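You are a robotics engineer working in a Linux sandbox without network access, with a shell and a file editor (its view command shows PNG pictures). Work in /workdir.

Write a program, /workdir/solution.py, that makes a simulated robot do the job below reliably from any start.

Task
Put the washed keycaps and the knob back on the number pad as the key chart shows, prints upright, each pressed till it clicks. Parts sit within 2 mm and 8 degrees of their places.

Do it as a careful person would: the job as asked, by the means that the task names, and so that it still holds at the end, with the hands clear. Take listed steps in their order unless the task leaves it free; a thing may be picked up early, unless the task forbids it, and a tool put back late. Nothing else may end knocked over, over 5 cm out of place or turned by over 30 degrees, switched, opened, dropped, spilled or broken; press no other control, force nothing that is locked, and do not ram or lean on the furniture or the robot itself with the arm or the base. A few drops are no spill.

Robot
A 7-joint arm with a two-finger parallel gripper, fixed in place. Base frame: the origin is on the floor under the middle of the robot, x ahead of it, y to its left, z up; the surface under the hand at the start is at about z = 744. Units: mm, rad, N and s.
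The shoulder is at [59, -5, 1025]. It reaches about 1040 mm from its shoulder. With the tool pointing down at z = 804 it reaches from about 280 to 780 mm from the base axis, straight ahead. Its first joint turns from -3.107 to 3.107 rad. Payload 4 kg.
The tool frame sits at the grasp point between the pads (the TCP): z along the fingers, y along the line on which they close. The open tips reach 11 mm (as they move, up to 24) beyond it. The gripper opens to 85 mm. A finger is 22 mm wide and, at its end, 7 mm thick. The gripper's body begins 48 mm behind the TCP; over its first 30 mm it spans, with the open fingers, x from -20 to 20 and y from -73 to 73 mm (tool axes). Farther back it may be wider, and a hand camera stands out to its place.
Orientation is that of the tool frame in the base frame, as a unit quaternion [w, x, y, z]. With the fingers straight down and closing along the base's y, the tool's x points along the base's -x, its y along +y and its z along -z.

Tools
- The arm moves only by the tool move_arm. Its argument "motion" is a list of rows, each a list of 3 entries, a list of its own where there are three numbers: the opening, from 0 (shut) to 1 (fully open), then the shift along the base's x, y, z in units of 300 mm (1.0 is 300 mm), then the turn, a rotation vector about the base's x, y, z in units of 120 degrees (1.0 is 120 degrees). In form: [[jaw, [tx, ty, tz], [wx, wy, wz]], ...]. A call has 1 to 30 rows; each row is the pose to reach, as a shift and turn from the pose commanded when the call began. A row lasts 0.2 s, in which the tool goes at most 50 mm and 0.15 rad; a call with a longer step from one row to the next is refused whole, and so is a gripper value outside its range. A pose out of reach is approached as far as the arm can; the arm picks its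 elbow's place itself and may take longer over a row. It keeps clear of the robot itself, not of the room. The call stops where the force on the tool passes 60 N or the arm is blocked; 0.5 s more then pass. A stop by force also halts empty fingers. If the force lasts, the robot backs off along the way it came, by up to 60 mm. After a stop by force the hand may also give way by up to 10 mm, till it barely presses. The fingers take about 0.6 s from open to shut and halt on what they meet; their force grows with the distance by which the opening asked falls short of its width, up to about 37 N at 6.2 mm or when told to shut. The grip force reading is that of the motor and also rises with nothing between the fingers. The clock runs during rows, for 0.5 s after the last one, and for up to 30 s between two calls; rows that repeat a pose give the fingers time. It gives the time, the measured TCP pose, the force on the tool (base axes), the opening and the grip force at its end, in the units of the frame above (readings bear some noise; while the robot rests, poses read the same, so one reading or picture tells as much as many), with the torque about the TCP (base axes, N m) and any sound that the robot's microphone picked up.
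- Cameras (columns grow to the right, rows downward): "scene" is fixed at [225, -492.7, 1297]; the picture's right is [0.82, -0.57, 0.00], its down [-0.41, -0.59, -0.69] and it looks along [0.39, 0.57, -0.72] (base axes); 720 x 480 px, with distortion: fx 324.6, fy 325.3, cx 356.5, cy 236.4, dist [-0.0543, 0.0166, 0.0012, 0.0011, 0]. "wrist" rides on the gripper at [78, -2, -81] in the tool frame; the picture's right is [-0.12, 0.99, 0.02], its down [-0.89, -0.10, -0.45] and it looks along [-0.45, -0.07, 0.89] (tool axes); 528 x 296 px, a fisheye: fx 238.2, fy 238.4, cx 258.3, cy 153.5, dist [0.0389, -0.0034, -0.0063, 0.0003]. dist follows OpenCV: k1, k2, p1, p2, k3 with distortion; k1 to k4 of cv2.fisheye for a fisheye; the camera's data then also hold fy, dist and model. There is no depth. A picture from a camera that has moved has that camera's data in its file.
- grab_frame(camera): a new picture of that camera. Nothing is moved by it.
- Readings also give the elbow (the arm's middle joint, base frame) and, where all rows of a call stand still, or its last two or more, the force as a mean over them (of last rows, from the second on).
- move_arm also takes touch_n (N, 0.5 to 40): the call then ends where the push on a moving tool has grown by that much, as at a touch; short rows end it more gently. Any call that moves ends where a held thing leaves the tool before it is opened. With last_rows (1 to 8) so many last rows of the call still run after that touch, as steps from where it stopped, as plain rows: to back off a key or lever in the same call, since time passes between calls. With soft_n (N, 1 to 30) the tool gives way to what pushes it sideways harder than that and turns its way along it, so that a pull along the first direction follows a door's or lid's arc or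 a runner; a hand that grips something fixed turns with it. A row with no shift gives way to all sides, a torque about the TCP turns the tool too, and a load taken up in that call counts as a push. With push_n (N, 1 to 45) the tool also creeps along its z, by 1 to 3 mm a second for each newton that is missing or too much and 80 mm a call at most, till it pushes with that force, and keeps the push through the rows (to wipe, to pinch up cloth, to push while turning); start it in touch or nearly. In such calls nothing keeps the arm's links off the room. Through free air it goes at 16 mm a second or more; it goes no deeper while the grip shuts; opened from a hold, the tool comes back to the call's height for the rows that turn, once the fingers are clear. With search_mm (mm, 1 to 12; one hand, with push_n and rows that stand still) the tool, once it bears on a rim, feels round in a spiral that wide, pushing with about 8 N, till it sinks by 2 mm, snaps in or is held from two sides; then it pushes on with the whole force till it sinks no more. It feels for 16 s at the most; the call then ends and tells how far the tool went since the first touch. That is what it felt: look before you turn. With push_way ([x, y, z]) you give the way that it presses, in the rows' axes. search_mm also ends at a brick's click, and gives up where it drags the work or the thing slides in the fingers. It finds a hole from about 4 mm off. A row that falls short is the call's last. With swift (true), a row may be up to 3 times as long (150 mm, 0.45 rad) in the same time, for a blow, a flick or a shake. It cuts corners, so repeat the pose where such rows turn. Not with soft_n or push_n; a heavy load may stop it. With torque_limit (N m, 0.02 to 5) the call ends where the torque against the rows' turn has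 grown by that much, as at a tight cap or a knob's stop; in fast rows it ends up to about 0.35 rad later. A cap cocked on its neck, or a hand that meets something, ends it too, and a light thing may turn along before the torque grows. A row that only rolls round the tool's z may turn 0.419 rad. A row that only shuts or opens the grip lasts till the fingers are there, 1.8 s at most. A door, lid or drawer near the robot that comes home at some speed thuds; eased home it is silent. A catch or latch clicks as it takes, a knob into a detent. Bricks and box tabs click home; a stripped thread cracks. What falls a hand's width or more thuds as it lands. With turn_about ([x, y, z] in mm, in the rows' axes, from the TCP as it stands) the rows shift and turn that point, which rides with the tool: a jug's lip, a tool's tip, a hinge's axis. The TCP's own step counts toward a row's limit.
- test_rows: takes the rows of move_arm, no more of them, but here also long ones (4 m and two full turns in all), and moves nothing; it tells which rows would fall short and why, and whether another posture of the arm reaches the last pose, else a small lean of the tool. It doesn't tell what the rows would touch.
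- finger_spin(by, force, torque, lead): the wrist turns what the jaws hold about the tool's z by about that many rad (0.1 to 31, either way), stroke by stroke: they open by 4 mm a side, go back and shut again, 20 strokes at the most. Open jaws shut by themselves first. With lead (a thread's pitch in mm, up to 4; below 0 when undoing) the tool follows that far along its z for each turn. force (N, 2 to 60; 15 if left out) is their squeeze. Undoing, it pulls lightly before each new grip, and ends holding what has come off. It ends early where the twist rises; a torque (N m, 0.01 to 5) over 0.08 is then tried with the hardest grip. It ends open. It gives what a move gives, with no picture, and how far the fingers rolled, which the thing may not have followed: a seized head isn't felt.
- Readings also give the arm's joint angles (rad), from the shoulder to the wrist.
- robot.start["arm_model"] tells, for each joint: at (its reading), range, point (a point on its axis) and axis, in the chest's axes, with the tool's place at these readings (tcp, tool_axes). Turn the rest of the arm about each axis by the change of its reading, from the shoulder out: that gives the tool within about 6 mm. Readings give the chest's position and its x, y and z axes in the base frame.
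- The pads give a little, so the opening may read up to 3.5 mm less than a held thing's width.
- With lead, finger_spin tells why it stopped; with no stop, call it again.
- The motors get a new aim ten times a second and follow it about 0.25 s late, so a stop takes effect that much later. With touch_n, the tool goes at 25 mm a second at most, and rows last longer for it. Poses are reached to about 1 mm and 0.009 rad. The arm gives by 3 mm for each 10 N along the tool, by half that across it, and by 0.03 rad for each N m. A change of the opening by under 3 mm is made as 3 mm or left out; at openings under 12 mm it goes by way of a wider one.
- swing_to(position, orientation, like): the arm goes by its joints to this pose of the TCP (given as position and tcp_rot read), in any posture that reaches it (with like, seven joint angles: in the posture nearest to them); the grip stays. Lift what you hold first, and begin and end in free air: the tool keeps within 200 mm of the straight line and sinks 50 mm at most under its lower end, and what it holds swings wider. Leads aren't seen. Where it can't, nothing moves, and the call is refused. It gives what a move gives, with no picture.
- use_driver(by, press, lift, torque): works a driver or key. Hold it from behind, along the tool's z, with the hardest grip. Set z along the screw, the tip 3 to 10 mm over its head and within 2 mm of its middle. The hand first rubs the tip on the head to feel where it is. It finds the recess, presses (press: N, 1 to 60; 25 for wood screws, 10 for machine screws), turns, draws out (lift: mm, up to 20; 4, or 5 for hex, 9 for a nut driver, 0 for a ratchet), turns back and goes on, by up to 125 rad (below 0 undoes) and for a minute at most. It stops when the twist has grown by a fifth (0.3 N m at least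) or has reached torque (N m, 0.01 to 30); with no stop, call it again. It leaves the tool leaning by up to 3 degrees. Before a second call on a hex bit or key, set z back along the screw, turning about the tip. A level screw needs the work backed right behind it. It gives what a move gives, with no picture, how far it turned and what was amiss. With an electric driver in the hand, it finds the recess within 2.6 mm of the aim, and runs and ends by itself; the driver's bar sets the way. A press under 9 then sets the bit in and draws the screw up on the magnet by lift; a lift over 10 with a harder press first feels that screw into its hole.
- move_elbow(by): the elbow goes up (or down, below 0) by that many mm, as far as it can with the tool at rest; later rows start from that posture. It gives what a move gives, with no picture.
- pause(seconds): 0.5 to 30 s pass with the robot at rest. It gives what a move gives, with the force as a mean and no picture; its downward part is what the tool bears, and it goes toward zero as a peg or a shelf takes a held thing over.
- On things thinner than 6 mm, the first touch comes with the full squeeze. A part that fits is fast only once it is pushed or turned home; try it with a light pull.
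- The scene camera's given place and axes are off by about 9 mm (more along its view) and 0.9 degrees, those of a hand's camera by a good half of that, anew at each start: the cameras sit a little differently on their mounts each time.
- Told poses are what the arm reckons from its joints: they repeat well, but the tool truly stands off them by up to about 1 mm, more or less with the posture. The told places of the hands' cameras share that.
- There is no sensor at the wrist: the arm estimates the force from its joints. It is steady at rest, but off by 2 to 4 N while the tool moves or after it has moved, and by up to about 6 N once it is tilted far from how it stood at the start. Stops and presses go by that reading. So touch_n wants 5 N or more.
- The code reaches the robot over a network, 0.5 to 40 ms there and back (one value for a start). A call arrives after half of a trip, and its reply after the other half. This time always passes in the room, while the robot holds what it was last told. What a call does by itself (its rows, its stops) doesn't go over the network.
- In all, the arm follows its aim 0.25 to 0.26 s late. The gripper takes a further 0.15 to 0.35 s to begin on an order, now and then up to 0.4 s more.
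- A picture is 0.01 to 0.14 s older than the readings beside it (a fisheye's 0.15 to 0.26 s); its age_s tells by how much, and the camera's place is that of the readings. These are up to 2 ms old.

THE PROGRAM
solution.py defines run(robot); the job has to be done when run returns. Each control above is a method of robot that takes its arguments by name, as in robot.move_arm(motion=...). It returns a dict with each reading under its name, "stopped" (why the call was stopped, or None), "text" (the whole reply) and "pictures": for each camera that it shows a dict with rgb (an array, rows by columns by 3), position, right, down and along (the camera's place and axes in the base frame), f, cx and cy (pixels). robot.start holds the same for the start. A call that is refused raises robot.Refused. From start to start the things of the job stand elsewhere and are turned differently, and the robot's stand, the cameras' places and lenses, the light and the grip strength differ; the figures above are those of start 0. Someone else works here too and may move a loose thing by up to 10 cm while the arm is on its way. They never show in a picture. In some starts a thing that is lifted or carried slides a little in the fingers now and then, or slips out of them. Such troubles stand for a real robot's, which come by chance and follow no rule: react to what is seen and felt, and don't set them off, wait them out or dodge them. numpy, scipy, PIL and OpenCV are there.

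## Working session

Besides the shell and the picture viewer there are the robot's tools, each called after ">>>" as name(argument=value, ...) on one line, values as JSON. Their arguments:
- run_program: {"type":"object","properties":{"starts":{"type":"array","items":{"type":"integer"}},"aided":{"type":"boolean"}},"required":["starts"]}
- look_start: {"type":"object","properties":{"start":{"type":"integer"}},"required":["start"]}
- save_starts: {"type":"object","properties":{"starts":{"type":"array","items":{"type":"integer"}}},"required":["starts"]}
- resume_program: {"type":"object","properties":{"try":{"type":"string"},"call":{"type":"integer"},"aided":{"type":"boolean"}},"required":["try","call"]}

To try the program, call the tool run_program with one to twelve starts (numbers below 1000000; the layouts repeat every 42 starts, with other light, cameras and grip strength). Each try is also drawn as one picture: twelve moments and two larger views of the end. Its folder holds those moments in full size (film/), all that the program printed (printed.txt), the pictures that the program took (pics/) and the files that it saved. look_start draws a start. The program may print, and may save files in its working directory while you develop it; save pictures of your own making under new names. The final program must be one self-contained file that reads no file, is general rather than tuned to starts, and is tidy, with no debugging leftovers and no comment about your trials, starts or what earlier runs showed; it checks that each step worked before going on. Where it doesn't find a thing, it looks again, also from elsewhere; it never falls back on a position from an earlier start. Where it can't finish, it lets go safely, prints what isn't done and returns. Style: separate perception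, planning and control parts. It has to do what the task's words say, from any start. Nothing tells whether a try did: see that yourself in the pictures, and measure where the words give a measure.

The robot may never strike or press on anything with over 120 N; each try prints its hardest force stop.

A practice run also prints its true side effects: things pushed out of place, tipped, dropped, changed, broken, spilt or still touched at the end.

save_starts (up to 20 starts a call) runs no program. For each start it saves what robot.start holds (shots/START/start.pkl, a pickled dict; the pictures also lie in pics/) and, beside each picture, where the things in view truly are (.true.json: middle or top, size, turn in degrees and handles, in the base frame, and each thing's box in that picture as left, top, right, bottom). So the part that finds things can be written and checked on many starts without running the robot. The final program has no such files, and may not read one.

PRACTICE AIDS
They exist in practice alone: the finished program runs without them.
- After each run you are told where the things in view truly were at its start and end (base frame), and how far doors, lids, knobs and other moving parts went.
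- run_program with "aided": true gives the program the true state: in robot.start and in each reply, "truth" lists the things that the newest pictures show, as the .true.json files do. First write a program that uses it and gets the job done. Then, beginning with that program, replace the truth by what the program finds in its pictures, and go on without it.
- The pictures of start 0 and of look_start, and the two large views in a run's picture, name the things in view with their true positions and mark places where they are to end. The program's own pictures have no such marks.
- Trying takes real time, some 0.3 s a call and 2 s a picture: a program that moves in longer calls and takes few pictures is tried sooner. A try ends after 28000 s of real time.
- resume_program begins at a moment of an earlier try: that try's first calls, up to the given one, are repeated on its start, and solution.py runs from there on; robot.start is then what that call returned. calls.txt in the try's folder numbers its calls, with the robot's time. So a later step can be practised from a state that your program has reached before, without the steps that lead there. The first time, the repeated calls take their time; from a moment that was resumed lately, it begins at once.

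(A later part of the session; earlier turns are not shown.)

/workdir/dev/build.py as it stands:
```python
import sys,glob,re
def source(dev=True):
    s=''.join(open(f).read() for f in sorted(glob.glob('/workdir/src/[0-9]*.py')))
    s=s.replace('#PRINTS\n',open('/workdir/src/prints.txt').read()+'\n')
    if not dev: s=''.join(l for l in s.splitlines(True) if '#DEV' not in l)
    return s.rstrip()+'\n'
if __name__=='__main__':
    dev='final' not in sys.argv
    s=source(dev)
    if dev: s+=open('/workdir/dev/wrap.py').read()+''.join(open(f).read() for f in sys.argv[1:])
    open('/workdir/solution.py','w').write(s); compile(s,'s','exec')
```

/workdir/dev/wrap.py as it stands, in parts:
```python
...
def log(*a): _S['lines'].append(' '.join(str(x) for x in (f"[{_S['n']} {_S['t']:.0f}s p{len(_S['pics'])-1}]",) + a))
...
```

```bash
cd /workdir && cat dev/ctx.sh dev/off.py dev/t11.py dev/t16.py; grep -v -E "^\[[^]]*\]   (gap|lower|press|set)" runs/013_start11/log.txt | cut -c1-150 | sed -n 20,140p
```

```text
#!/bin/bash
# ctx.sh RUN [before after]: context of the upper-case events
for d in /workdir/runs/$(printf %03d ${1%%:*})_start$([[ $1 == *:* ]] && echo ${1##*:} || echo '*'); do
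  if grep -qE '\] [A-Z]{4}' $d/log.txt; then echo "== $d"; grep -E -B${2:-3} -A${3:-3} '\] [A-Z]{4}' $d/log.txt | cut -c1-190; fi
done
import pickle,json,os,time,sys,glob
sys.path.insert(0,'/workdir/dev')
import build
exec(build.source())
np.set_printoptions(suppress=True,precision=2,linewidth=200)
def log(*a): print(*a)
def note(*a,**k): pass
def pose_of(l):
    q=l['tcp_rot'];R=Rotation.from_quat([*q[1:],q[0]]).as_matrix(); return Pose(np.array(l['position'])+TIP_REACH*R[:,2],R)
def undc(v):
    if isinstance(v,tuple) and len(v)==3 and isinstance(v[0],str) and v[0]=='DC':
        import dataclasses
        c=globals()[v[1]]; f={x.name for x in dataclasses.fields(c)}
        return c(**{k:x for k,x in v[2].items() if k in f})
    return v
def load(run):
    r,s=(str(run).split(':')+['*'])[:2]; d=glob.glob(f'/workdir/runs/{int(r):03d}_start{s}')[0]
    pics,notes=pickle.load(open(d+'/data.pkl','rb'))
    return pics,[(t,i,{k:undc(v) for k,v in n.items()}) for t,i,n in notes]
def view_of(p,mount=np.zeros(6)):
    return View(p[0],mount).hide_hand(pose_of(p[1]),p[1]['finger_gap'])
def sheet(ims,nc,out='/workdir/out/a.png'):
    ims=list(ims)
    while len(ims)%nc: ims.append(np.zeros_like(ims[0]))
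    cv2.imwrite(out,np.vstack([np.hstack(ims[i:i+nc]) for i in range(0,len(ims),nc)])[...,::-1])
def crop(v,centre,half=40,z=4,parts=(),text='',gain=1.0):
    c=np.round(v.project(centre)).astype(int)
    big=cv2.copyMakeBorder(v.rgb,200,200,200,200,cv2.BORDER_CONSTANT)
    c=np.clip(c,-100,[600,400])
    im=big[c[1]+200-half:c[1]+200+half,c[0]+200-half:c[0]+200+half]
    im=cv2.resize(np.clip(im*gain,0,255).astype(np.uint8),None,fx=z,fy=z,interpolation=cv2.INTER_CUBIC)
    for p,col in parts:
        if p is None: continue
        for d in (0,p.height):
            q=np.int32(np.round(((v.project(p.ring(d))-c+half+.5)*z-.5)*16)); cv2.polylines(im,[q],True,col,1,cv2.LINE_AA,4)
    cv2.putText(im,text,(3,13),0,.45,(255,255,0))
    return im
exec(open('/workdir/dev/off.py').read())
ims=[]
for a in sys.argv[3:]:
    run,idx=a.split('=');pics,notes=load(run)
    for i in map(int,idx.split(',')):
        im=cv2.resize(pics[i][0]['rgb'],None,fx=float(sys.argv[1]),fy=float(sys.argv[1]),interpolation=cv2.INTER_CUBIC); cv2.putText(im,f'{run} {i}',(3,15),0,.6,(255,0,255),2); ims.append(im)
sheet(ims,int(sys.argv[2]))
# crops of noted pictures: t16.py half zoom ncols RUN:START=i,j ...
exec(open('/workdir/dev/off.py').read())
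ims=[]
for a in sys.argv[4:]:
    run,idx=a.split('=');pics,notes=load(run)
    for i in map(int,idx.split(',')):
        t,_,n=min([x for x in notes if x[2]['rough'] is not None],key=lambda x:abs(x[1]-i))
        v=view_of(pics[i],n['mount']); ims.append(crop(v,n['rough'].top,int(sys.argv[1]),int(sys.argv[2]),text=f"{run} {i} {t} {n['rough'].name}",gain=1.2,parts=[(n['rough'],(0,255,0))] if os.environ.get('O') else []))
sheet(ims,int(sys.argv[3]))
[124 206s p32]   take [-3.   0.  -6.7] lean 0 roll 89 0.59 [0.089, 0.902, 0.056, 1.316, -0.054, 0.929, 1.6]
[141 230s p35] inspect / / m0.06 i1.75 T[ 0.6 -0.3  0.9] -1 0 moved [-0.1  0.3  0. ] 0 lead 0.35 
[142 233s p35]   take [ 0.   0.  -6.7] lean 0 roll 30 0.61 [-0.279, 0.995, 0.417, 1.162, -0.401, 1.063, 0.785]
[159 259s p38] inspect Num Num m0.07 i1.45 T[ 1.  -0.2  0.9] -0 0 moved [-0.2 -0.1  0. ] 0 lead 1.23 
[160 262s p38]   take [ 0.   0.  -6.7] lean 0 roll -21 0.61 [-0.031, 1.091, 0.593, 1.004, -0.564, 1.192, -0.068]
[177 285s p41] inspect 6 6 m0.04 i2.47 T[ 0.4 -0.6  0.9] 0 0 moved [-0.1 -0.   0. ] 0 lead 1.73 
[178 288s p41]   take [ 3.   0.  -6.7] lean 0 roll -100 0.59 [0.62, 0.925, 0.771, 1.541, -0.731, 0.986, -1.175]
[194 312s p44] inspect 5 5 m0.04 i2.42 T[ 0.1 -0.9  0.9] -0 0 moved [-0.2 -0.1  0. ] 0 lead 1.67 
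[195 315s p44]   take [ 0.4  0.  -6.7] lean 4 roll 70 0.6 [-0.309, 1.333, 0.241, 0.328, -0.302, 1.468, 1.281]
[201 324s p44] DROP 5 [52.4 26.2 69. ]
[203 327s p45] MISSET 5
[219 348s p53] survey 11 lacks [] vague []
[221 353s p54] inspect 5 5 m0.05 i2.27 T[-0.5  0.1  0.9] 1 0 moved [-0.8  0.5  0. ] 1 lead 1.43 
[222 356s p54]   take [ 0.   0.  -6.7] lean 0 roll 59 0.61 [-0.14, 1.096, 0.295, 0.892, -0.283, 1.185, 1.169]
[240 382s p57] inspect 4 4 m0.05 i2.27 T[ 0.9 -1.   0.9] 0 0 moved [-0.   0.1  0. ] 0 lead 2.0 
[241 384s p57]   take [ 0.   0.  -6.7] lean 0 roll 11 0.61 [-0.066, 0.883, 0.436, 1.436, -0.426, 0.915, 0.51]
[258 407s p60] inspect . . m0.04 i1.73 T[ 1.  -0.8  0.9] 0 0 moved [-0.3 -0.4  0. ] 0 lead 1.61 
[259 410s p60]   take [ 3.   0.  -6.7] lean 0 roll -92 0.59 [0.435, 1.077, 0.777, 1.154, -0.735, 1.178, -1.166]
[275 432s p63] inspect 0 0 m0.03 i2.33 T[ 0.1 -0.7  0.9] -0 0 moved [ 0.1 -0.3  0. ] 0 lead 0.89 
[276 434s p63]   take [ 0.   0.  -6.7] lean 0 roll -91 0.65 [-0.082, 1.182, 0.82, 0.89, -0.771, 1.316, -1.248]
[292 457s p66] inspect 7 7 m0.04 i2.42 T[ 1.1 -0.4  0.9] -0 0 moved [-0.1 -0.4  0. ] 0 lead 2.1 
[293 460s p66]   take [ 0.   0.  -7.8] lean 0 roll -70 0.7 [0.524, 1.112, 0.658, 0.984, -0.625, 1.216, -0.901]
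[303 473s p68] inspect 7 7 m0.05 i2.17 T[ 0.  -1.1  0.9] -0 0 moved [-0.6  0.2  0. ] 0 lead 1.0 
[304 475s p68]   take [ 0.   0.  -2.4] lean 0 roll -83 0.22 [0.283, 1.018, 0.782, 1.154, -0.689, 1.227, -1.037]
[321 498s p71] inspect 8 8 m0.05 i2.31 T[ 0.4 -0.7  0.9] -0 0 moved [-0.4 -0.2  0. ] 0 lead 1.22 
[322 500s p71]   take [ 0.   0.  -7.8] lean 0 roll 13 0.7 [0.288, 0.834, 0.347, 1.527, -0.351, 0.843, 0.503]
[328 510s p71] DROP 8 [-12.   -4.3  69.1]
[330 511s p72] change 402 [-14.2 -10.4  36. ] 8 m0.00 i0.00 T[ 3.1  0.7 -0.1] 89 75
[330 511s p72] inspect 8 8 m0.00 i0.00 T[ 3.1  0.7 -0.1] 89 75 moved [0. 0. 0.] 0 lead 1.0 vague
[331 514s p72]   take [ 0.   0.  -4.5] lean 0 roll -80 0.39 [0.267, 1.011, 0.775, 1.203, -0.689, 1.187, -0.965]
[345 533s p76] resting 8 m0.16 i0.00 T[-0.1 -0.6  0.5] -91 104 99 [-94.9 -14.1  11. ]
[345 533s p76] inspect 8 8 m0.16 i0.00 T[-0.1 -0.6  0.5] -91 104 moved [-8.9 -4.2 -3.7] 179 lead 1.0 
[346 541s p76]   take [-4.8  0.  -2.9] lean 39 roll 0 0.51 [-0.147, 0.798, -0.278, 2.065, -0.391, -0.415, 0.487]
[357 560s p78] inspect 8 8 m0.05 i2.22 T[ 0.7 -0.2  0.9] 0 0 moved [ 0.7  6.1 -2.4] 92 lead 1.14 
[358 563s p78]   take [ 0.   0.  -7.8] lean 0 roll -1 0.7 [0.45, 1.002, 0.707, 1.302, -0.67, 1.077, 0.429]
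[368 576s p80] inspect 8 8 m0.06 i2.14 T[ 0.1 -1.1  0.9] 0 0 moved [0.3 0.2 0. ] 0 lead 1.0 
[369 578s p80]   take [ 0.   0.  -2.4] lean 0 roll -82 0.22 [0.332, 1.101, 1.03, 1.145, -0.906, 1.335, -0.911]
[388 604s p83] inspect 9 9 m0.05 i2.35 moved [-0.2 -0.2  0. ] 0 lead 1.67 
[389 608s p83]   take [ 0.   0.  -7.8] lean 0 roll 100 0.7 [0.265, 1.199, 0.489, 0.693, -0.466, 1.321, 1.927]
[395 617s p83] DROP 9 [ 3.7  4.2 69. ]
[397 620s p84] change 567 [ 3.2  7.6 43. ] 9 m0.00 i0.00
[397 620s p84] inspect 9 9 m0.00 i0.00 moved [0. 0. 0.] 0 lead 1.0 vague
[398 623s p84]   take [  0.   0. -10.] lean 0 roll -79 0.87 [0.314, 1.154, 1.096, 1.105, -0.979, 1.377, -0.866]
[408 638s p86] inspect 9 9 m0.04 i2.47 moved [ 1.  -0.6  0. ] -89 lead 1.77 
[409 641s p86]   take [ 0.   0.  -7.8] lean 0 roll 19 0.7 [0.051, 1.15, 0.819, 0.99, -0.775, 1.267, 0.716]
[418 652s p88] inspect 9 9 m0.06 i2.29 T[ 0.1 -1.1 11.9] -0 0 moved [0.2 0.2 0. ] 0 lead 1.0 
[419 654s p88]   take [ 0.   0.  -2.4] lean 0 roll 10 0.22 [0.23, 1.042, 0.827, 1.122, -0.73, 1.258, 0.604]
[437 678s p91] inspect 1 1 m0.04 i2.23 T[ 0.3 -1.5  0.9] 0 0 moved [ 0.3 -0.2  0. ] 0 lead 1.75 
[438 680s p91]   take [ 0.   0.  -7.8] lean 0 roll 113 0.7 [0.209, 1.21, 0.475, 0.665, -0.456, 1.335, 2.135]
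[447 694s p93] inspect 1 1 m0.07 i1.88 T[ 0.5 -0.8  0.9] 0 0 moved [ 0.8 -0.5  0. ] 0 lead 1.0 
[448 696s p93]   take [ 0.   0.  -2.4] lean 0 roll 7 0.22 [0.305, 1.038, 0.853, 1.152, -0.752, 1.255, 0.564]
[464 720s p96] inspect 2 2 m0.04 i2.43 T[-0.2 -1.5  0.9] -0 0 moved [-0.1 -0.2  0. ] 0 lead 1.76 
[465 723s p96]   take [ 0.8  0.  -7.7] lean 8 roll -29 0.69 [-0.166, 1.326, 0.965, 0.541, -0.894, 1.36, -0.262]
[472 734s p96] DROP 2 [12.1  8.7 69.2]
[474 736s p97] change 599 [16.3  9.9 43. ] 2 m0.00 i0.00 T[3.3 0.5 0.9] 89 0
[474 736s p97] inspect 2 2 m0.00 i0.00 T[3.3 0.5 0.9] 89 0 moved [0. 0. 0.] 0 lead 1.0 vague
[475 738s p97]   take [  0.   0. -10.] lean 0 roll 88 0.87 [0.14, 1.028, 0.641, 1.068, -0.578, 1.21, 1.868]
[485 754s p99] inspect 2 2 m0.03 i2.61 T[ 0.1 -1.   0.9] 0 0 moved [ 0.7 -2.7  0. ] -90 lead 1.91 
[486 756s p99]   take [ 0.   0.  -7.8] lean 0 roll 18 0.7 [0.068, 1.173, 0.897, 0.988, -0.848, 1.302, 0.728]
[495 768s p101] inspect 2 2 m0.05 i2.31 T[ 0.8 -0.9  0.9] -0 0 moved [-0.  -0.6  0. ] 0 lead 1.0 
[496 769s p101]   take [ 0.   0.  -2.4] lean 0 roll 9 0.22 [0.298, 1.061, 0.92, 1.148, -0.812, 1.283, 0.621]
[512 792s p104] inspect 3 3 m0.05 i2.24 T[ 0.3 -1.1  0.9] -1 0 moved [-0.2 -0.   0. ] -1 lead 1.09 
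[513 795s p104]   take [ 0.   0.  -7.8] lean 0 roll 13 0.7 [0.508, 1.141, 0.852, 1.04, -0.805, 1.26, 0.658]
[519 803s p104] DROP 3 [-54.4  13.2  69.1]
[535 820s p112] survey 2 lacks ['3'] vague []
[550 840s p119] survey 2 lacks ['3'] vague []
[550 840s p119] NOTFOUND 3
[552 844s p120] inspect knob knob m0.05 i0.00 moved [ 2.8 -1.5  0. ] 6 lead 1.0 
[553 848s p120]   take [  0.    0.  -10.3] lean 0 roll -54 0.7 [0.801, 1.07, 1.03, 1.442, -0.949, 1.175, -0.288]
[559 856s p120] DROP knob [-51.1  29.   69. ]
[569 872s p121] NOCLICK knob -1.9 43.0 [ 0.3 -0.2 36.2] after -2.6
[570 873s p121] MISSET knob
[573 880s p122] change 173 [-52.4  39.6  14.5] knob m0.00 i0.00
[579 889s p125] inspect knob Num m0.35 i0.64 moved [-4.8  6.9 -3.5] 85 lead 0.09 
[593 904s p132] survey 2 lacks ['3', 'knob'] vague []
[608 923s p139] survey 3 lacks ['3', 'knob'] vague [array([-49.6,  73.7])]
[614 932s p142] inspect knob None
[614 932s p142] NOTFOUND knob
[616 936s p143] cpu 52
```

```bash
cd /workdir && export OMP_NUM_THREADS=1 && python3 dev/t11.py 1.2 3 13:11=105,108,109,116,117,121,123,124,125
```

```text
(no output)
```

View /workdir/out/a.png

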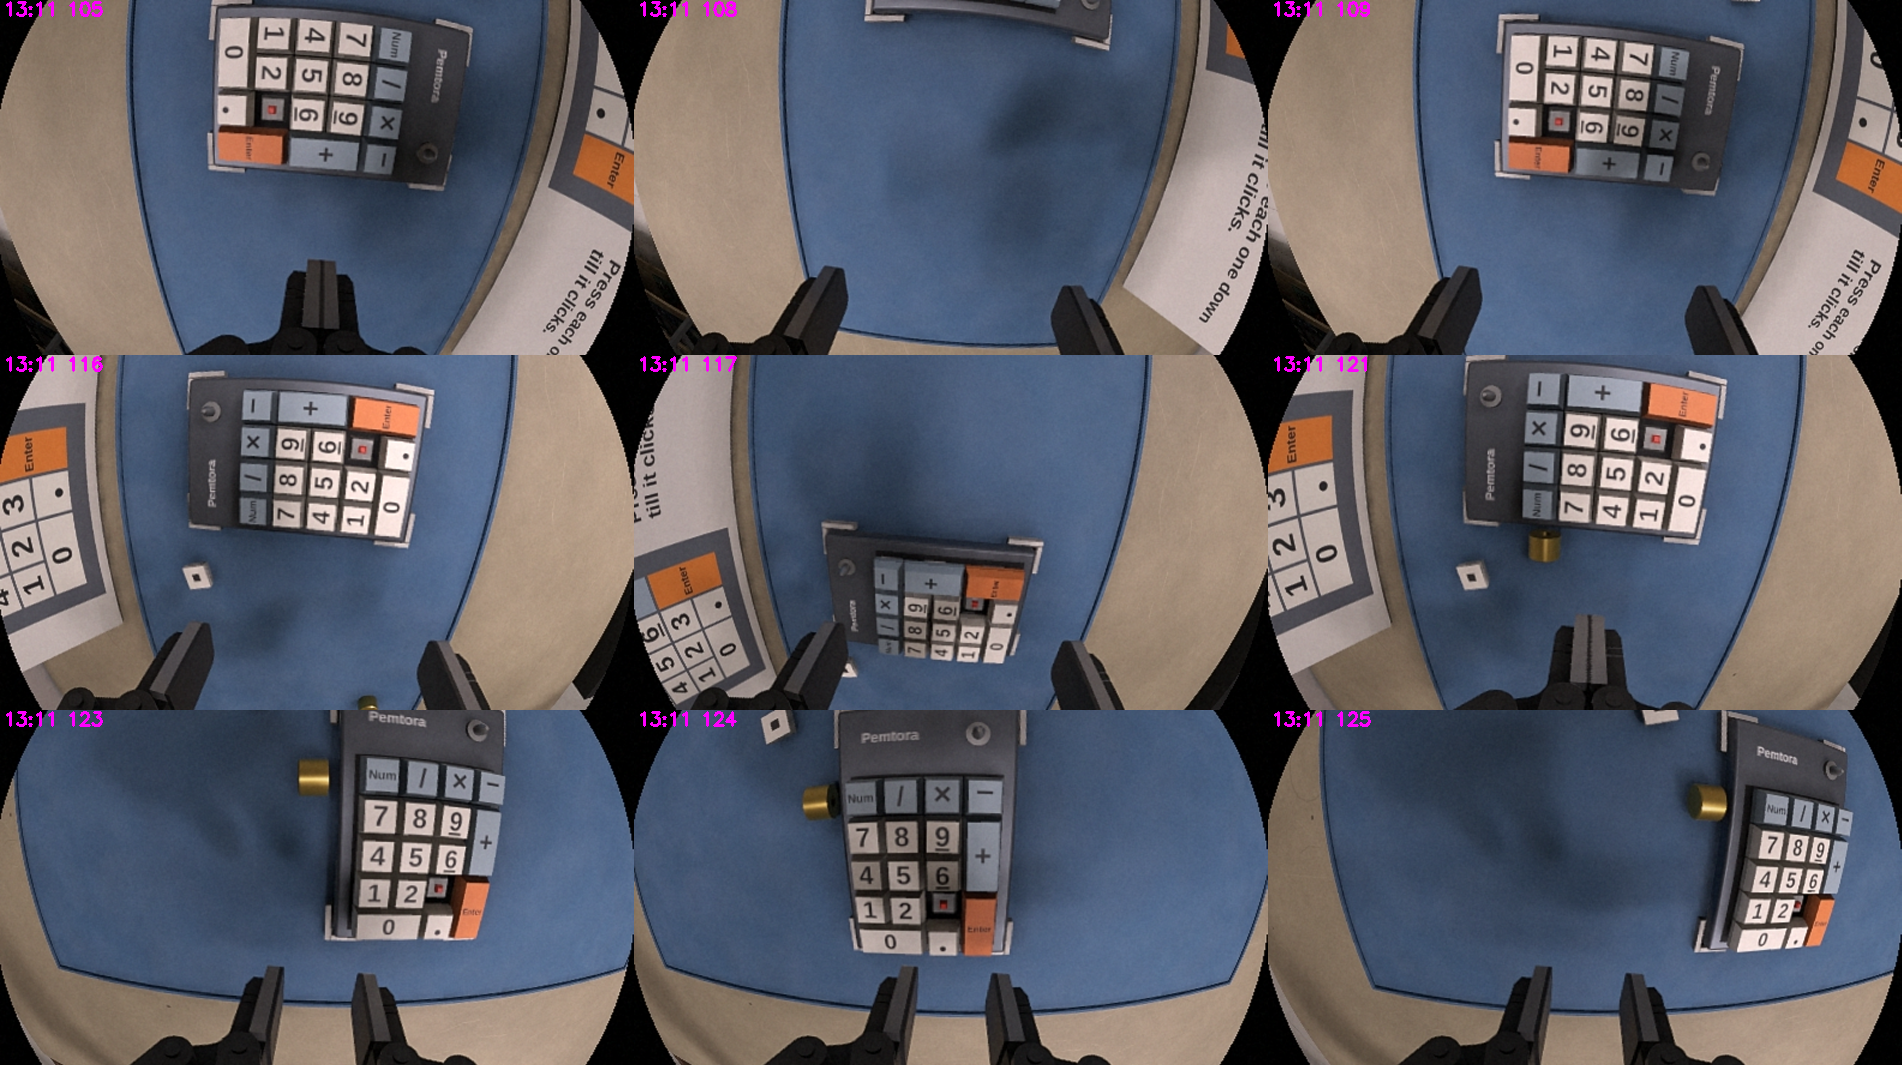

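```bash
cd /workdir && cat > dev/ev2.sh <<'E'
#!/bin/bash
# per-part story of parts that had an upper-case event, compact
python3 - "$@" <<'P'
import sys,glob,re
for a in sys.argv[1:]:
    a,*names=a.split('=');r,s=(a.split(':')+['*'])[:2]
    for d in sorted(glob.glob(f'/workdir/runs/{int(r):03d}_start{s}')):
        cur=None;bl={}
        for l in open(d+'/log.txt'):
            m=re.search(r'\] inspect (\S+) ',l)
            if m: cur=m.group(1)
            bl.setdefault(cur,[]).append(l.rstrip())
        for n,ls in bl.items():
            if names and n not in names[0].split(','): continue
            ev=[l for l in ls if re.search(r'\] [A-Z]{4}',l)]
            if not ev: continue
            if not names:
                print(d.split('/')[-1],n,'ok' if any('  press' in l for l in ls[-2:]) else 'FAIL','takes',sum('  take' in l for l in ls),' '.join(l.split()[3] for l in ev)); continue
            for l in ls:
                if re.search(r'\]   (lower)',l): continue
                l=re.sub(r'^\[\d+ \d+s ','[',l)
                if '  take' in l: l=l[:l.rindex('[')]
                print(l[:135])
P
E
chmod +x dev/ev2.sh; dev/ev2.sh 13
```

```text
013_start10 + ok takes 2 DROP MISSET
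013_start10 x ok takes 2 DROP MISSET
013_start10 Num ok takes 4 DROP MISSET
013_start10 5 ok takes 3 DROP MISSET STOPPED LOST
013_start10 . ok takes 4 DROP MISSET
013_start10 0 FAIL takes 2 DROP MISSET NOTFOUND
013_start10 7 ok takes 4 DROP STOPPED LOST
013_start10 8 ok takes 5 DROP
013_start10 knob ok takes 4 DROP MISSET NOGRIP
013_start11 x ok takes 3 DROP MISSET
013_start11 5 ok takes 2 DROP MISSET
013_start11 8 ok takes 5 DROP
013_start11 9 ok takes 4 DROP
013_start11 2 ok takes 4 DROP
013_start11 3 FAIL takes 1 DROP NOTFOUND
013_start11 knob FAIL takes 1 DROP NOCLICK MISSET NOTFOUND
013_start3 - ok takes 6 DROP HEIGHT MISSET NOGRIP NOGRIP
013_start3 + ok takes 4 DROP MISSET NOGRIP
013_start3 Enter ok takes 3 MISS DROP MISSET
013_start3 x FAIL takes 12 DROP MISSET NOGRIP NOGRIP NOGRIP NOGRIP NOGRIP NOGRIP NOGRIP NOGRIP NOGRIP NOGRIP NOGRIP TIRED
013_start3 Num FAIL takes 12 NOGRIP DROP NOCLICK MISSET NOGRIP NOGRIP NOGRIP NOGRIP NOGRIP NOGRIP NOGRIP NOGRIP NOGRIP TIRED
013_start3 4 FAIL takes 12 DROP MISSET NOGRIP NOGRIP NOGRIP NOGRIP NOGRIP NOGRIP NOGRIP NOGRIP NOGRIP NOGRIP NOGRIP TIRED
013_start3 8 FAIL takes 12 DROP MISS NOGRIP NOGRIP NOGRIP NOGRIP NOGRIP NOGRIP NOGRIP NOGRIP NOGRIP NOGRIP TIRED
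013_start3 3 FAIL takes 12 DROP MISS NOGRIP NOGRIP NOGRIP NOGRIP NOGRIP NOGRIP NOGRIP NOGRIP NOGRIP NOGRIP TIRED
013_start3 knob ok takes 3 DROP MISSET
013_start4 - ok takes 3 DROP MISSET
013_start4 4 ok takes 5 DROP MISSET
013_start4 0 FAIL takes 2 DROP MISSET NOTFOUND
013_start4 7 ok takes 3 DROP
013_start4 8 ok takes 2 STOPPED
013_start4 2 FAIL takes 1 DROP NOTFOUND
013_start4 knob ok takes 3 DROP MISSET
013_start7 x ok takes 3 DROP MISSET
013_start7 / ok takes 3 DROP MISSET
013_start7 0 ok takes 3 DROP MISSET
013_start7 2 ok takes 4 DROP
013_start7 knob FAIL takes 12 DROP HEIGHT MISSET BACK BACK BACK BACK BACK BACK BACK BACK BACK BACK TIRED
013_start9 - ok takes 2 NOGRIP
013_start9 + ok takes 6 DROP MISSET STOPPED NOGRIP MISS
013_start9 Num FAIL takes 12 NOGRIP DROP HEIGHT MISSET NOGRIP NOGRIP NOGRIP NOGRIP NOGRIP NOGRIP NOGRIP NOGRIP NOGRIP NOGRIP TIRED
013_start9 6 ok takes 2 BACK
013_start9 5 ok takes 2 BACK STOPPED LOST MISSET
013_start9 8 FAIL takes 12 DROP NOGRIP NOGRIP NOGRIP NOGRIP NOGRIP NOGRIP NOGRIP NOGRIP NOGRIP NOGRIP NOGRIP TIRED
013_start9 9 ok takes 3 DROP
013_start9 knob FAIL takes 12 DROP HEIGHT MISSET NOGRIP MISS MISS MISS NOGRIP MISS MISS NOGRIP MISS MISS NOGRIP MISS MISS NOGRIP MISS NOGRIP MISS NOGRIP NOGRIP MISS MISS NOGRIP MISS NOGRIP TIRED
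```

```bash
cd /workdir && dev/ev2.sh 13:3=-,x | head -64; echo; dev/ev2.sh 13:10=0; echo; dev/ev2.sh 13:4=0,2,8
```

```text
[p19] inspect - - m0.02 i2.24 T[0.4 0.3 0.4] -1 0 moved [ 0.3 -0.3 -0. ] -1 lead 2.04
[p19]   take [ 0.   0.  -6.7] lean 0 roll -127 0.61 
[p19]   gap 16.7 16.7 31.3
[p19] DROP - [-4.7 15.7 69.3]
[p20]   set - m0.48 i0.19 [-0.3  0.4] 1.7
[p20] HEIGHT - -2.3130646691354286
[p20] MISSET -
[p21] change 440 [-8.5 -7.2 36. ] - m0.00 i0.00 T[2.7 0.1 1.4] 167 105
[p21] inspect - - m0.00 i0.00 T[2.7 0.1 1.4] 167 105 moved [0. 0. 0.] 0 lead 1.0 vague
[p21]   take [  0.   0. -10.] lean 0 roll -80 0.87 
[p21]   gap 17.6 25.3 66.7
[p25] resting - m0.69 i0.00 99 [ 50.  -48.6  11. ]
[p25] inspect - - m0.00 i0.00 moved [-0.2 -0.3  0. ] -3 lead 1.0 vague
[p25]   take [0.  0.  4.4] lean 0 roll -72 0.0 
[p25]   gap 14.7 0.0 53.2
[p25] NOGRIP - [ 0.2  0.1 -0.1]
[p28] resting - m0.59 i0.00 0 [49.9 80.  11. ]
[p28] inspect - - m0.00 i0.00 moved [ 2.7 -0.1  0. ] 3 lead 1.0 vague
[p28]   take [0.  0.  4.4] lean 0 roll -75 0.0 
[p28]   gap 14.7 0.0 52.9
[p28] NOGRIP - [-0.4  0.  -0.2]
[p31] resting - m0.17 i0.00 T[ 0.3 -0.3 -0. ] 91 104 99 [-98.9 -58.   11. ]
[p31] inspect - - m0.17 i0.00 T[ 0.3 -0.3 -0. ] 91 104 moved [-7.1 -6.7 -3.7] -76 lead 1.0
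[p31]   take [-4.8  0.  -2.9] lean 39 roll 126 0.51 
[p31]   gap 18.1 18.1 32.2
[p33] inspect - - m0.02 i2.55 T[0.7 0.3 0.4] 1 0 moved [-0.1  5.1 -2.4] -92 lead 2.35
[p33]   take [ 0.   0.  -6.7] lean 0 roll -1 0.61 
[p33]   gap 16.7 16.7 30.5
[p35]   set - m0.04 i1.75 T[0.8 0.6 0.7] 0 0 [ 0.2 -0.1] -0.4
[p35]   press - -0.2 22.0 [ 0.5 -1.7 22.1] after -1.5
[p55] inspect x x m0.04 i2.32 T[0.7 0.1 0.4] 0 0 moved [-0.1 -0.2 -0. ] 0 lead 1.46
[p55]   take [ 3.   0.  -6.7] lean 0 roll 16 0.59 
[p55]   gap 16.7 16.7 30.7
[p55] DROP x [-51.6  13.2  69.1]
[p56]   set x m0.55 i0.04 [-0.9 -1.1] 1.9
[p56] MISSET x
[p60] resting x m0.67 i0.00 99 [-50.3  78.9  11. ]
[p60] inspect x x m0.00 i0.00 moved [0.8 0.7 0. ] -4 lead 1.0 vague
[p60]   take [0.  0.  4.4] lean 0 roll 6 0.0 
[p60]   gap 14.7 0.0 53.7
[p60] NOGRIP x [ 0.3  0.5 -0.1]
[p64] resting x m0.65 i0.00 99 [-49.9  79.3  11. ]
[p64] inspect x x m0.00 i0.00 moved [1.  0.2 0. ] -4 lead 1.0 vague
[p64]   take [0.  0.  4.4] lean 0 roll 6 0.0 
[p64]   gap 14.7 0.0 53.3
[p64] NOGRIP x [0.4 0.1 0.1]
[p68] resting x m0.66 i0.00 99 [-50.2  79.5  11. ]
[p68] inspect x x m0.00 i0.00 moved [1.3 0.6 0. ] -3 lead 1.0 vague
[p68]   take [0.  0.  4.4] lean 0 roll 7 0.0 
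[p68]   gap 14.7 0.0 53.2
[p68] NOGRIP x [0.  0.1 0.2]
[p72] resting x m0.60 i0.00 99 [-49.9  79.1  11. ]
[p72] inspect x x m0.00 i0.00 moved [1.  0.2 0. ] -3 lead 1.0 vague
[p72]   take [0.  0.  4.4] lean 0 roll 6 0.0 
[p72]   gap 14.7 0.0 53.0
[p72] NOGRIP x [ 0.2 -0.  -0.2]
[p76] resting x m0.66 i0.00 99 [-50.2  78.8  11. ]
[p76] inspect x x m0.00 i0.00 moved [0.3 0.5 0. ] -3 lead 1.0 vague
[p76]   take [0.  0.  4.4] lean 0 roll 6 0.0 
[p76]   gap 14.7 0.0 53.2
[p76] NOGRIP x [ 0.3 -0.5 -0. ]
[p80] resting x m0.68 i0.00 99 [-50.1  79.9  11. ]
[p80] inspect x x m0.00 i0.00 moved [1.8 0.6 0. ] -4 lead 1.0 vague
[p80]   take [0.  0.  4.4] lean 0 roll 6 0.0 

[p100] inspect 0 0 m0.04 i2.24 T[ 0.3 -0.8  0.3] 0 0 moved [-0.3  0.3  0. ] 0 lead 0.76
[p100]   take [ 0.   0.  -6.4] lean 0 roll -78 0.63 
[p100]   gap 16.1 16.1 26.1
[p100] DROP 0 [ 51.8 -10.   69.9]
[p101]   set 0 m0.88 i0.02 [-0.1  2.4] -4.4
[p101] MISSET 0
[p109] survey 8 lacks ['0'] vague []
[p116] survey 8 lacks ['0'] vague [array([88.9, -7.2])]
[p119] resting 0 m0.07 i0.00 T[ 0.8 -1.   0.3] 71 180 180 [86.8 -7.1 11. ]
[p119] inspect 0 0 m0.07 i0.00 T[ 0.8 -1.   0.3] 71 180 moved [  1.7   0.7 -10.6] -108 lead 1.0
[p119]   take [3.1 0.  7.2] lean 36 roll -67 0.37 
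[p119]   gap 17.4 17.1 26.6
[p123] inspect 0 None
[p131] survey 8 lacks ['0'] vague []
[p138] survey 8 lacks ['0'] vague []
[p138] NOTFOUND 0

[p72] inspect 0 0 m0.03 i2.56 T[ 0.4 -0.7  0.6] -0 0 moved [ 0.4 -0.4  0. ] 0 lead 0.78
[p72]   take [ 0.   0.  -6.4] lean 0 roll 12 0.63 
[p72]   gap 16.2 16.1 17.9
[p72] DROP 0 [ 49.5 -53.5  69.6]
[p73]   set 0 m0.79 i0.01 [-0.1 -1.6] 1.2
[p73] MISSET 0
[p77] inspect 0 None
[p84] survey 8 lacks ['0'] vague [array([ 67.3, -70. ])]
[p87] resting 0 m0.15 i0.00 T[ 0.3 -0.2  0.6] -4 180 180 [ 68.6 -69.4  11. ]
[p87] inspect 0 0 m0.15 i0.00 T[ 0.3 -0.2  0.6] -4 180 moved [ -2.3  -0.9 -10.7] 170 lead 1.0
[p87]   take [3.1 0.  7.2] lean 36 roll -146 0.37 
[p87]   gap 17.5 17.3 18.2
[p91] inspect 0 None
[p95] inspect 0 None
[p102] survey 8 lacks ['0'] vague []
[p109] survey 10 lacks ['0'] vague [array([-49.7,  78.1])]
[p112] inspect 0 None
[p112] NOTFOUND 0
[p127] inspect 8 8 m0.04 i2.43 T[ 0.6 -0.7  0.6] -0 0 moved [ 0.  -0.6  0. ] 0 lead 1.3
[p127]   take [ 0.   0.  -7.5] lean 0 roll -43 0.7 
[p127]   gap 16.5 16.3 17.9
[p129] inspect 8 8 m0.05 i2.27 T[0.5 0.3 0.6] 0 0 moved [-0.1  0.3  0. ] 0 lead 1.0
[p129]   take [ 0.   0.  -2.4] lean 0 roll -102 0.22 
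[p129]   gap 14.8 13.9 13.4
[p130] STOPPED stopped in row 6: the held thing left the tool; the commanded pose is now the measured one [] [-1.049, 0.953, 0.257, 1.1
[p131]   set 8 m0.04 i2.40 T[0.3 0.5 0.2] 0 0 [-0.2  0.4] 4.9
[p131]   press 8 -0.4 36.0 [ 0.5 -1.7 32.8] after -1.5
[p140] inspect 2 2 m0.02 i2.99 T[0.1 0.8 0.6] 0 0 moved [-0.2 -0.   0. ] 0 lead 2.26
[p140]   take [ 0.   0.  -7.5] lean 0 roll -94 0.7 
[p140]   gap 16.5 16.8 18.2
[p140] DROP 2 [-47.  -24.4  70.1]
[p148] survey 4 lacks ['0', '2'] vague []
[p155] survey 4 lacks ['0', '2'] vague []
[p155] NOTFOUND 2
```

```bash
cd /workdir && export OMP_NUM_THREADS=1; dev/ev2.sh 13:7=knob | head -22; echo;  dev/ev2.sh 13:9=-,+,Num | head -52; echo; dev/ev2.sh 13:9=knob | head -16
```

```text
[p128] inspect knob knob m0.07 i0.00 moved [ 0.2 -0.   0. ] 6 lead 1.0
[p128]   take [ 0.   0.  -9.9] lean 0 roll 94 0.7 
[p128]   gap 18.8 18.8 18.0
[p128] DROP knob [20.5 67.3 70.2]
[p129]   set knob m0.63 i0.00 [-1.5 -1.2] 2.3
[p129] HEIGHT knob -2.6913962713217643
[p129] MISSET knob
[p130] change 451 [-7.2 59.8 30.5] knob m0.00 i0.00
[p130] inspect knob knob m0.00 i0.00 moved [0. 0. 0.] 0 lead 1.0 vague
[p130]   take [  0.    0.  -12.7] lean 0 roll 3 0.87 
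[p130]   gap 19.0 18.1 31.8
[p134] inspect knob None
[p137] inspect knob knob m0.44 i0.00 moved [-1.8  0.8  0. ] 11 lead 1.0
[p137]   take [ 0.   0.  -9.9] lean 0 roll 7 0.7 
[p137]   gap 18.8 18.8 17.7
[p138] BACK knob
[p142] inspect knob knob m0.43 i0.00 moved [0.1 0.6 0. ] 7 lead 1.0
[p142]   take [ 0.   0.  -9.9] lean 0 roll 14 0.7 
[p142]   gap 18.8 18.8 18.1
[p143] BACK knob
[p147] inspect knob knob m0.43 i0.00 moved [-0.4  0.6  0. ] -7 lead 1.0
[p147]   take [ 0.   0.  -9.9] lean 0 roll 7 0.7 

[p19] inspect - - m0.03 i1.75 T[ 0.1 -0.4  0.1] 0 0 moved [ 0.4 -0.4  0. ] 0 lead 1.54
[p19]   take [ 0.   0.  -6.6] lean 0 roll -45 0.61 
[p19]   gap 16.5 12.9 0.1
[p19] NOGRIP - [0.  0.1 0.3]
[p22] inspect - None
[p23] inspect - - m0.03 i1.64 T[-0.9 -0.1  0.1] 1 0 moved [-0.2  0.3  0. ] -1 lead 1.44
[p23]   take [ 0.   0.  -6.6] lean 0 roll -53 0.61 
[p23]   gap 16.5 16.7 33.8
[p25]   set - m0.03 i1.86 T[-0.7 -0.3  0.2] -0 0 [0.1 0.2] 0.1
[p25]   press - 0.1 14.0 [ 2.8 -0.8 13.9] after -1.1
[p26] inspect + + m0.03 i1.69 T[0.  0.2 0.1] -0 0 moved [0.2 0.4 0. ] -1 lead 1.52
[p26]   take [ 0.   0.  -7.7] lean 0 roll 17 0.74 
[p26]   gap 16.8 17.1 37.4
[p28] inspect + + m0.03 i1.70 T[0.6 0.5 0.1] -0 0 moved [0.6 0.4 0. ] 0 lead 1.6
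[p28]   take [ 0.   0.  -6.6] lean 0 roll 112 0.65 
[p28]   gap 16.5 16.7 28.3
[p28] DROP + [24.2 19.1 69.8]
[p29]   set + m0.65 i0.09 T[  4.4 -11.5   0.2] 175 139 [-0.4 -0.4] 2.4
[p29] MISSET +
[p30] change 977 [15.4 10.4 36. ] + m0.00 i0.00 T[2.5 1.7 2.8] -177 139
[p30] inspect + + m0.00 i0.00 T[2.5 1.7 2.8] -177 139 moved [0. 0. 0.] 0 lead 1.0 vague
[p30]   take [ 0.   0.  -9.9] lean 0 roll 19 0.92 
[p30] STOPPED stopped in row 1: the held thing left the tool; the commanded pose is now the measured one [] [0.326, 1.025, 0.56, 1.077,
[p30]   gap 17.4 0.0 75.7
[p30] NOGRIP + [2.8 1.2 9.2]
[p30] MISS [-0.3  0.1 -1.6] [ 1.1 -0.3  0.4] [0.592, 1.04, 0.927, 1.114, -0.791, 1.33, -1.093]
[p31] change 996 [15.7  9.7 36. ] + m0.00 i0.00 T[2.9 1.2 3.8] -173 138
[p31] inspect + + m0.00 i0.00 T[2.9 1.2 3.8] -173 138 moved [0. 0. 0.] 0 lead 1.0 vague
[p31]   take [ 0.   0.  -9.9] lean 0 roll 16 0.92 
[p31]   gap 17.4 10.6 95.8
[p35] resting + m0.14 i0.00 T[ 0.1  0.8 -0.3] -0 104 99 [157.    5.5  11. ]
[p35] inspect + + m0.14 i0.00 T[ 0.1  0.8 -0.3] -0 104 moved [-3.1  7.  -3.7] 180 lead 1.0
[p35]   take [-4.7  0.  -2.5] lean 39 roll -88 0.4 
[p35]   gap 36.7 36.5 31.7
[p37] inspect + + m0.04 i1.63 T[-0.1  0.2  0.1] -0 0 moved [-0.8  5.7 -2.4] 179 lead 1.5
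[p37]   take [ 0.   0.  -6.6] lean 0 roll -148 0.65 
[p37]   gap 16.5 16.7 37.8
[p39]   set + m0.03 i1.86 T[-0.2  0.1  0.2] -0 0 [-0.   0.3] 0.0
[p39]   press + -0.0 14.0 [ 1.7  0.5 13.9] after -1.1
[p51] inspect Num Num m0.00 i0.00 moved [-1.5  2.8  0. ] -179 lead 1.0 vague
[p51]   take [0.  0.  4.3] lean 0 roll -77 0.0 
[p51]   gap 14.5 0.0 76.1
[p51] NOGRIP Num [ 0.4  0.  -0.3]
[p52] inspect Num Num m0.04 i1.56 T[-0.1 -0.3  0.1] -0 0 moved [ 0.3 -0.   0. ] -1 lead 0.92
[p52]   take [ 0.   0.  -6.6] lean 0 roll -57 0.61 
[p52]   gap 16.5 16.7 36.8
[p52] DROP Num [-25.   36.   69.6]
[p53]   set Num m0.51 i0.10 [-1.8 -0.6] 3.5
[p53] HEIGHT Num -2.1406109185443256
[p53] MISSET Num
[p57] inspect Num x m0.23 i0.32 T[-0.3 -0.4  0.1] 90 180 moved [-2.   1.4  0. ] -39 lead 0.05
[p64] survey 16 lacks ['Num'] vague [array([ 50. , -46.2]), array([50.1, 77.8]), array([-50.9,  83. ])]

[p292] inspect knob knob m0.06 i0.00 moved [ 3.4 -1.8  0. ] -3 lead 1.0
[p292]   take [  0.    0.  -10.2] lean 0 roll 108 0.7 
[p292]   gap 19.4 19.8 34.0
[p292] DROP knob [-44.5  28.8  69.5]
[p293]   set knob m0.48 i0.00 [ 1.8 -2.2] 3.5
[p293] HEIGHT knob -2.729293986441121
[p293] MISSET knob
[p297] inspect knob None
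[p300] inspect knob Num m0.48 i0.29 moved [-4.9  2.9 -3.5] 4 lead 0.02
[p307] survey 5 lacks ['8', 'knob'] vague [array([52.3, 81.1])]
[p310] resting knob m0.54 i0.00 93 [50.1 79.5 14.5]
[p310] inspect knob knob m0.00 i0.00 moved [-2.   1.7  0. ] 0 lead 1.0 vague
[p310]   take [-3.   0.  -5.9] lean 0 roll -35 0.36 
[p310]   gap 19.0 0.0 75.8
[p310] NOGRIP knob [ 3.4 -2.8  3.5]
[p314] inspect knob None
```

```bash
cd /workdir && export OMP_NUM_THREADS=1; grep -B4 -A1 "p51\] inspect" runs/013_start9/log.txt | cut -c1-150; python3 dev/t11.py 1.2 3 13:7=131,132,135 13:9=48,49,55 13:10=121,123 13:4=141
```

```text
[195 326s p47]   lower 1.0 [ 0.6 -0.   0.5] [-0.1  0.4  4.5] 16.7
[200 331s p48]   set / m0.02 i2.18 T[-0.2 -0.5  0.2] -0 0 [0.5 0.3] 0.2
[204 338s p48]   press / -0.1 14.0 [ 1.1  0.5 14.4] after -1.1
[211 346s p51] resting Num m0.70 i0.00 99 [ 49.9 -48.9  11. ]
[211 346s p51] inspect Num Num m0.00 i0.00 moved [-1.5  2.8  0. ] -179 lead 1.0 vague
[212 355s p51]   take [0.  0.  4.3] lean 0 roll -77 0.0 [0.49, 1.063, 1.016, 1.339, -0.908, 1.227, -0.74]
```

View /workdir/out/a.png

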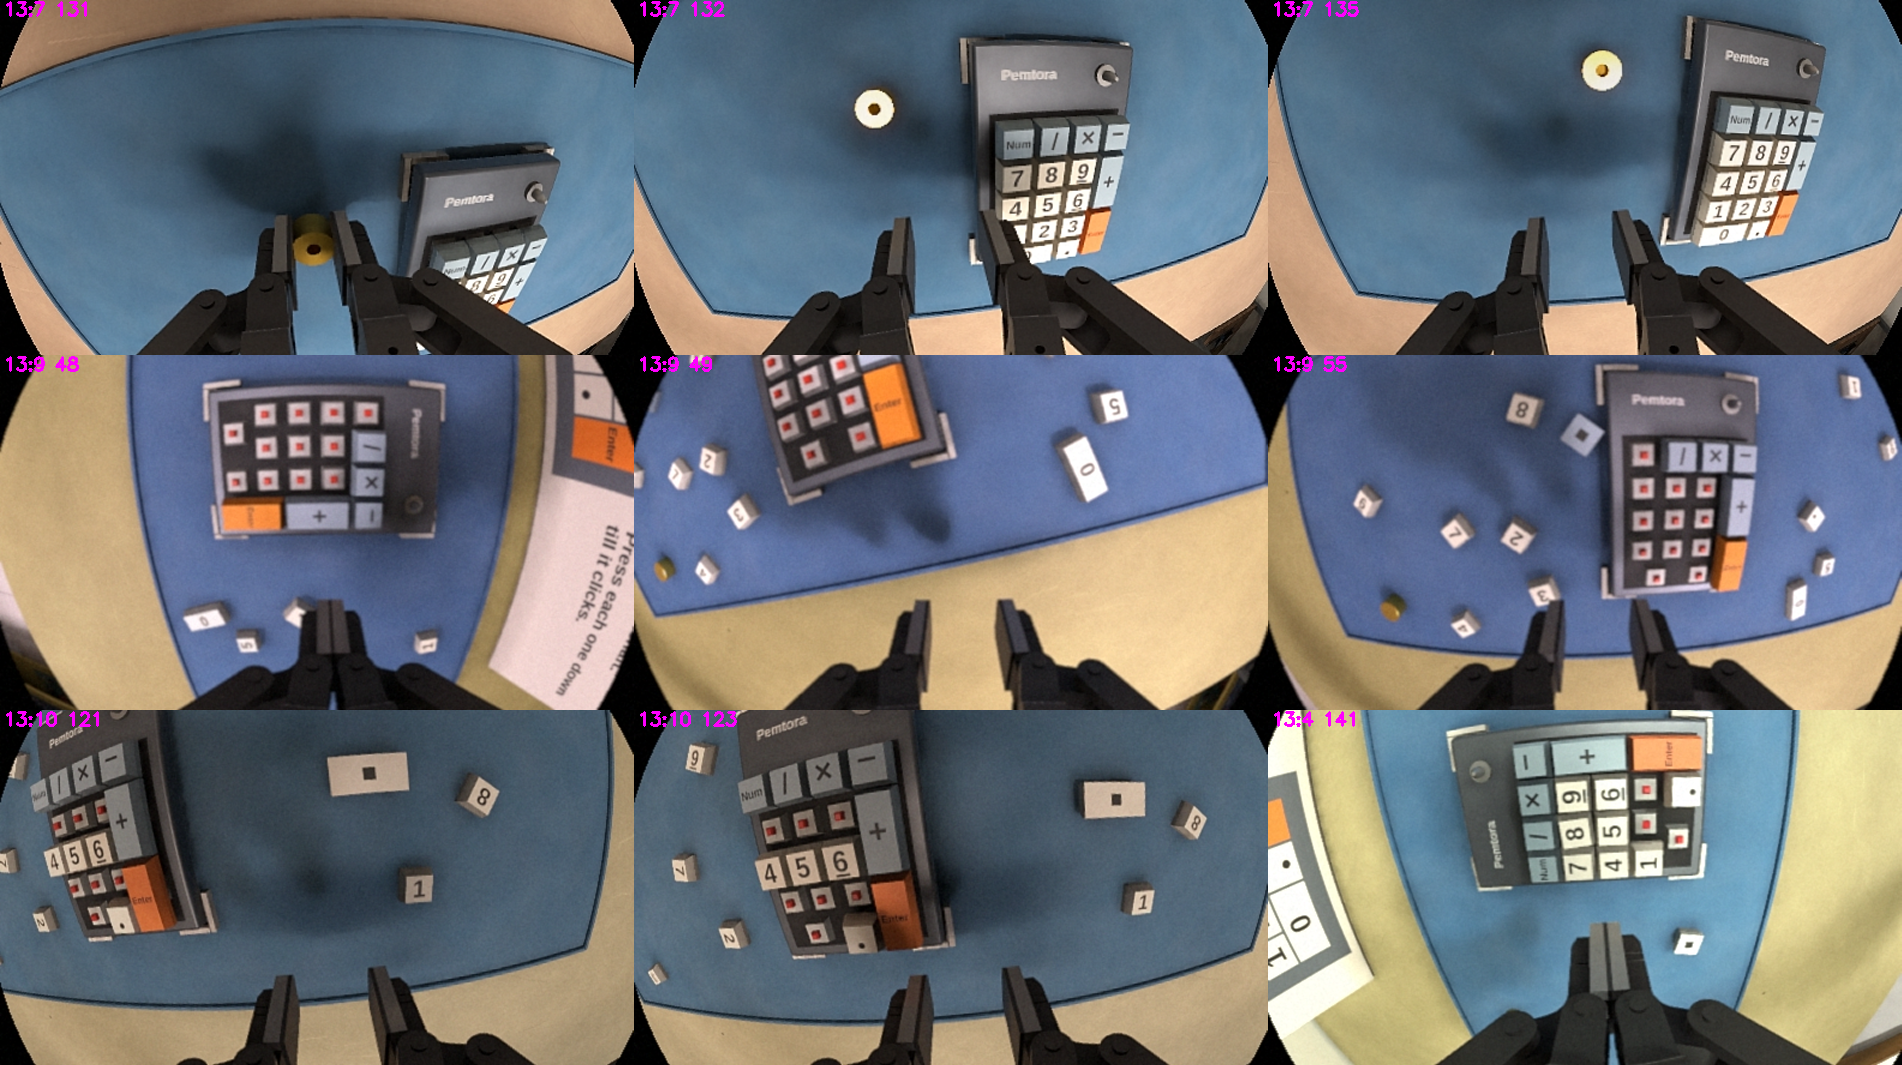

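```bash
cd /workdir && python3 - <<'E'
import glob,re,numpy as np
np.set_printoptions(precision=2,suppress=True,linewidth=200)
ins=[];st=[];kn=[];ks=[]
for f in sorted(glob.glob('runs/01[0-3]*/log.txt')):
    L=open(f).read().split('\n')
    for i,l in enumerate(L):
        m=re.search(r'inspect (\S+) (\S+) m(\S+) i(\S+).* lead (\S+)',l)
        if m and 'vague' not in l and 'resting' not in L[i-1]:
            (kn if m[2]=='knob' else ins).append((float(m[3]),float(m[4]),float(m[5]),f[5:16],m[1],m[2]))
        m=re.search(r'  set (\S+) m(\S+) i(\S+)',l)
        if m: (ks if m[1]=='knob' else st).append((float(m[2]),float(m[3]),'press' in L[i+1],f[5:16],m[1]))
print('inspect worst ink',sorted(ins,key=lambda x:x[1])[:12]);print('worst m',sorted(ins,key=lambda x:-x[0])[:10],len(ins))
print('knob',sorted(x[0] for x in kn))
print('set ok',sorted([x for x in st if x[2]],key=lambda x:x[1])[:6],sorted([x for x in st if x[2]],key=lambda x:-x[0])[:4]);print('set bad',sorted([x[:2] for x in st if not x[2]],key=lambda x:-x[1])[:12])
print('knob set',sorted((x[0],x[2]) for x in ks))
E
grep -o '"socket".*\|SOCKET:.*' src/prints.txt; wc src/prints.txt
```

```text
SOCKET: (2.0, "-2,-2 -2,2|0,-2 0,2|2,-2 2,2|-2,-2 2,-2|-2,2 2,2"),
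  26  192 1976 src/prints.txtTraceback (most recent call last):
  File "<stdin>", line 9, in <module>
ValueError: could not convert string to float: '[1.79]'
```

```bash
cd /workdir && cat > dev/sc.py <<'E'
import glob,re,sys
ins=[];st=[];kn=[];ks=[]
for f in [f for r in sys.argv[1:] for f in sorted(glob.glob(f'runs/{int(r):03d}*/log.txt'))]:
    L=open(f).read().split('\n'); tag=f[6:8]+':'+f[14:-8]
    for i,l in enumerate(L):
        m=re.search(r'inspect (\S+) (\S+) m(\S+) i(\S+).* lead (\S+)',l)
        if m and 'vague' not in l and 'resting' not in L[i-1]:
            (kn if m[2]=='knob' else ins).append((float(m[3]),float(m[4]),float(m[5]),tag,m[1],m[2]))
        m=re.search(r'  set (\S+) m(\S+) i(\S+)',l)
        if m: (ks if m[1]=='knob' else st).append((float(m[2]),float(m[3]),'press' in L[i+1],tag,m[1]))
print('inspect worst ink',sorted(ins,key=lambda x:x[1])[:14]);print('worst m',sorted([x for x in ins if x[4]==x[5]],key=lambda x:-x[0])[:6],len(ins))
print('knob',sorted(x[0] for x in kn))
print('set ok',sorted([x for x in st if x[2]],key=lambda x:x[1])[:6],sorted([x for x in st if x[2]],key=lambda x:-x[0])[:4]);print('set bad',sorted([x[:2] for x in st if not x[2]],key=lambda x:-x[1])[:8])
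print('knob set',sorted((x[0],x[2]) for x in ks))
E
python3 dev/sc.py 12 13
```

```text
Traceback (most recent call last):
  File "/workdir/dev/sc.py", line 8, in <module>
    (kn if m[2]=='knob' else ins).append((float(m[3]),float(m[4]),float(m[5]),tag,m[1],m[2]))
                                                                  ~~~~~^^^^^^
ValueError: could not convert string to float: '[1.79]'
```

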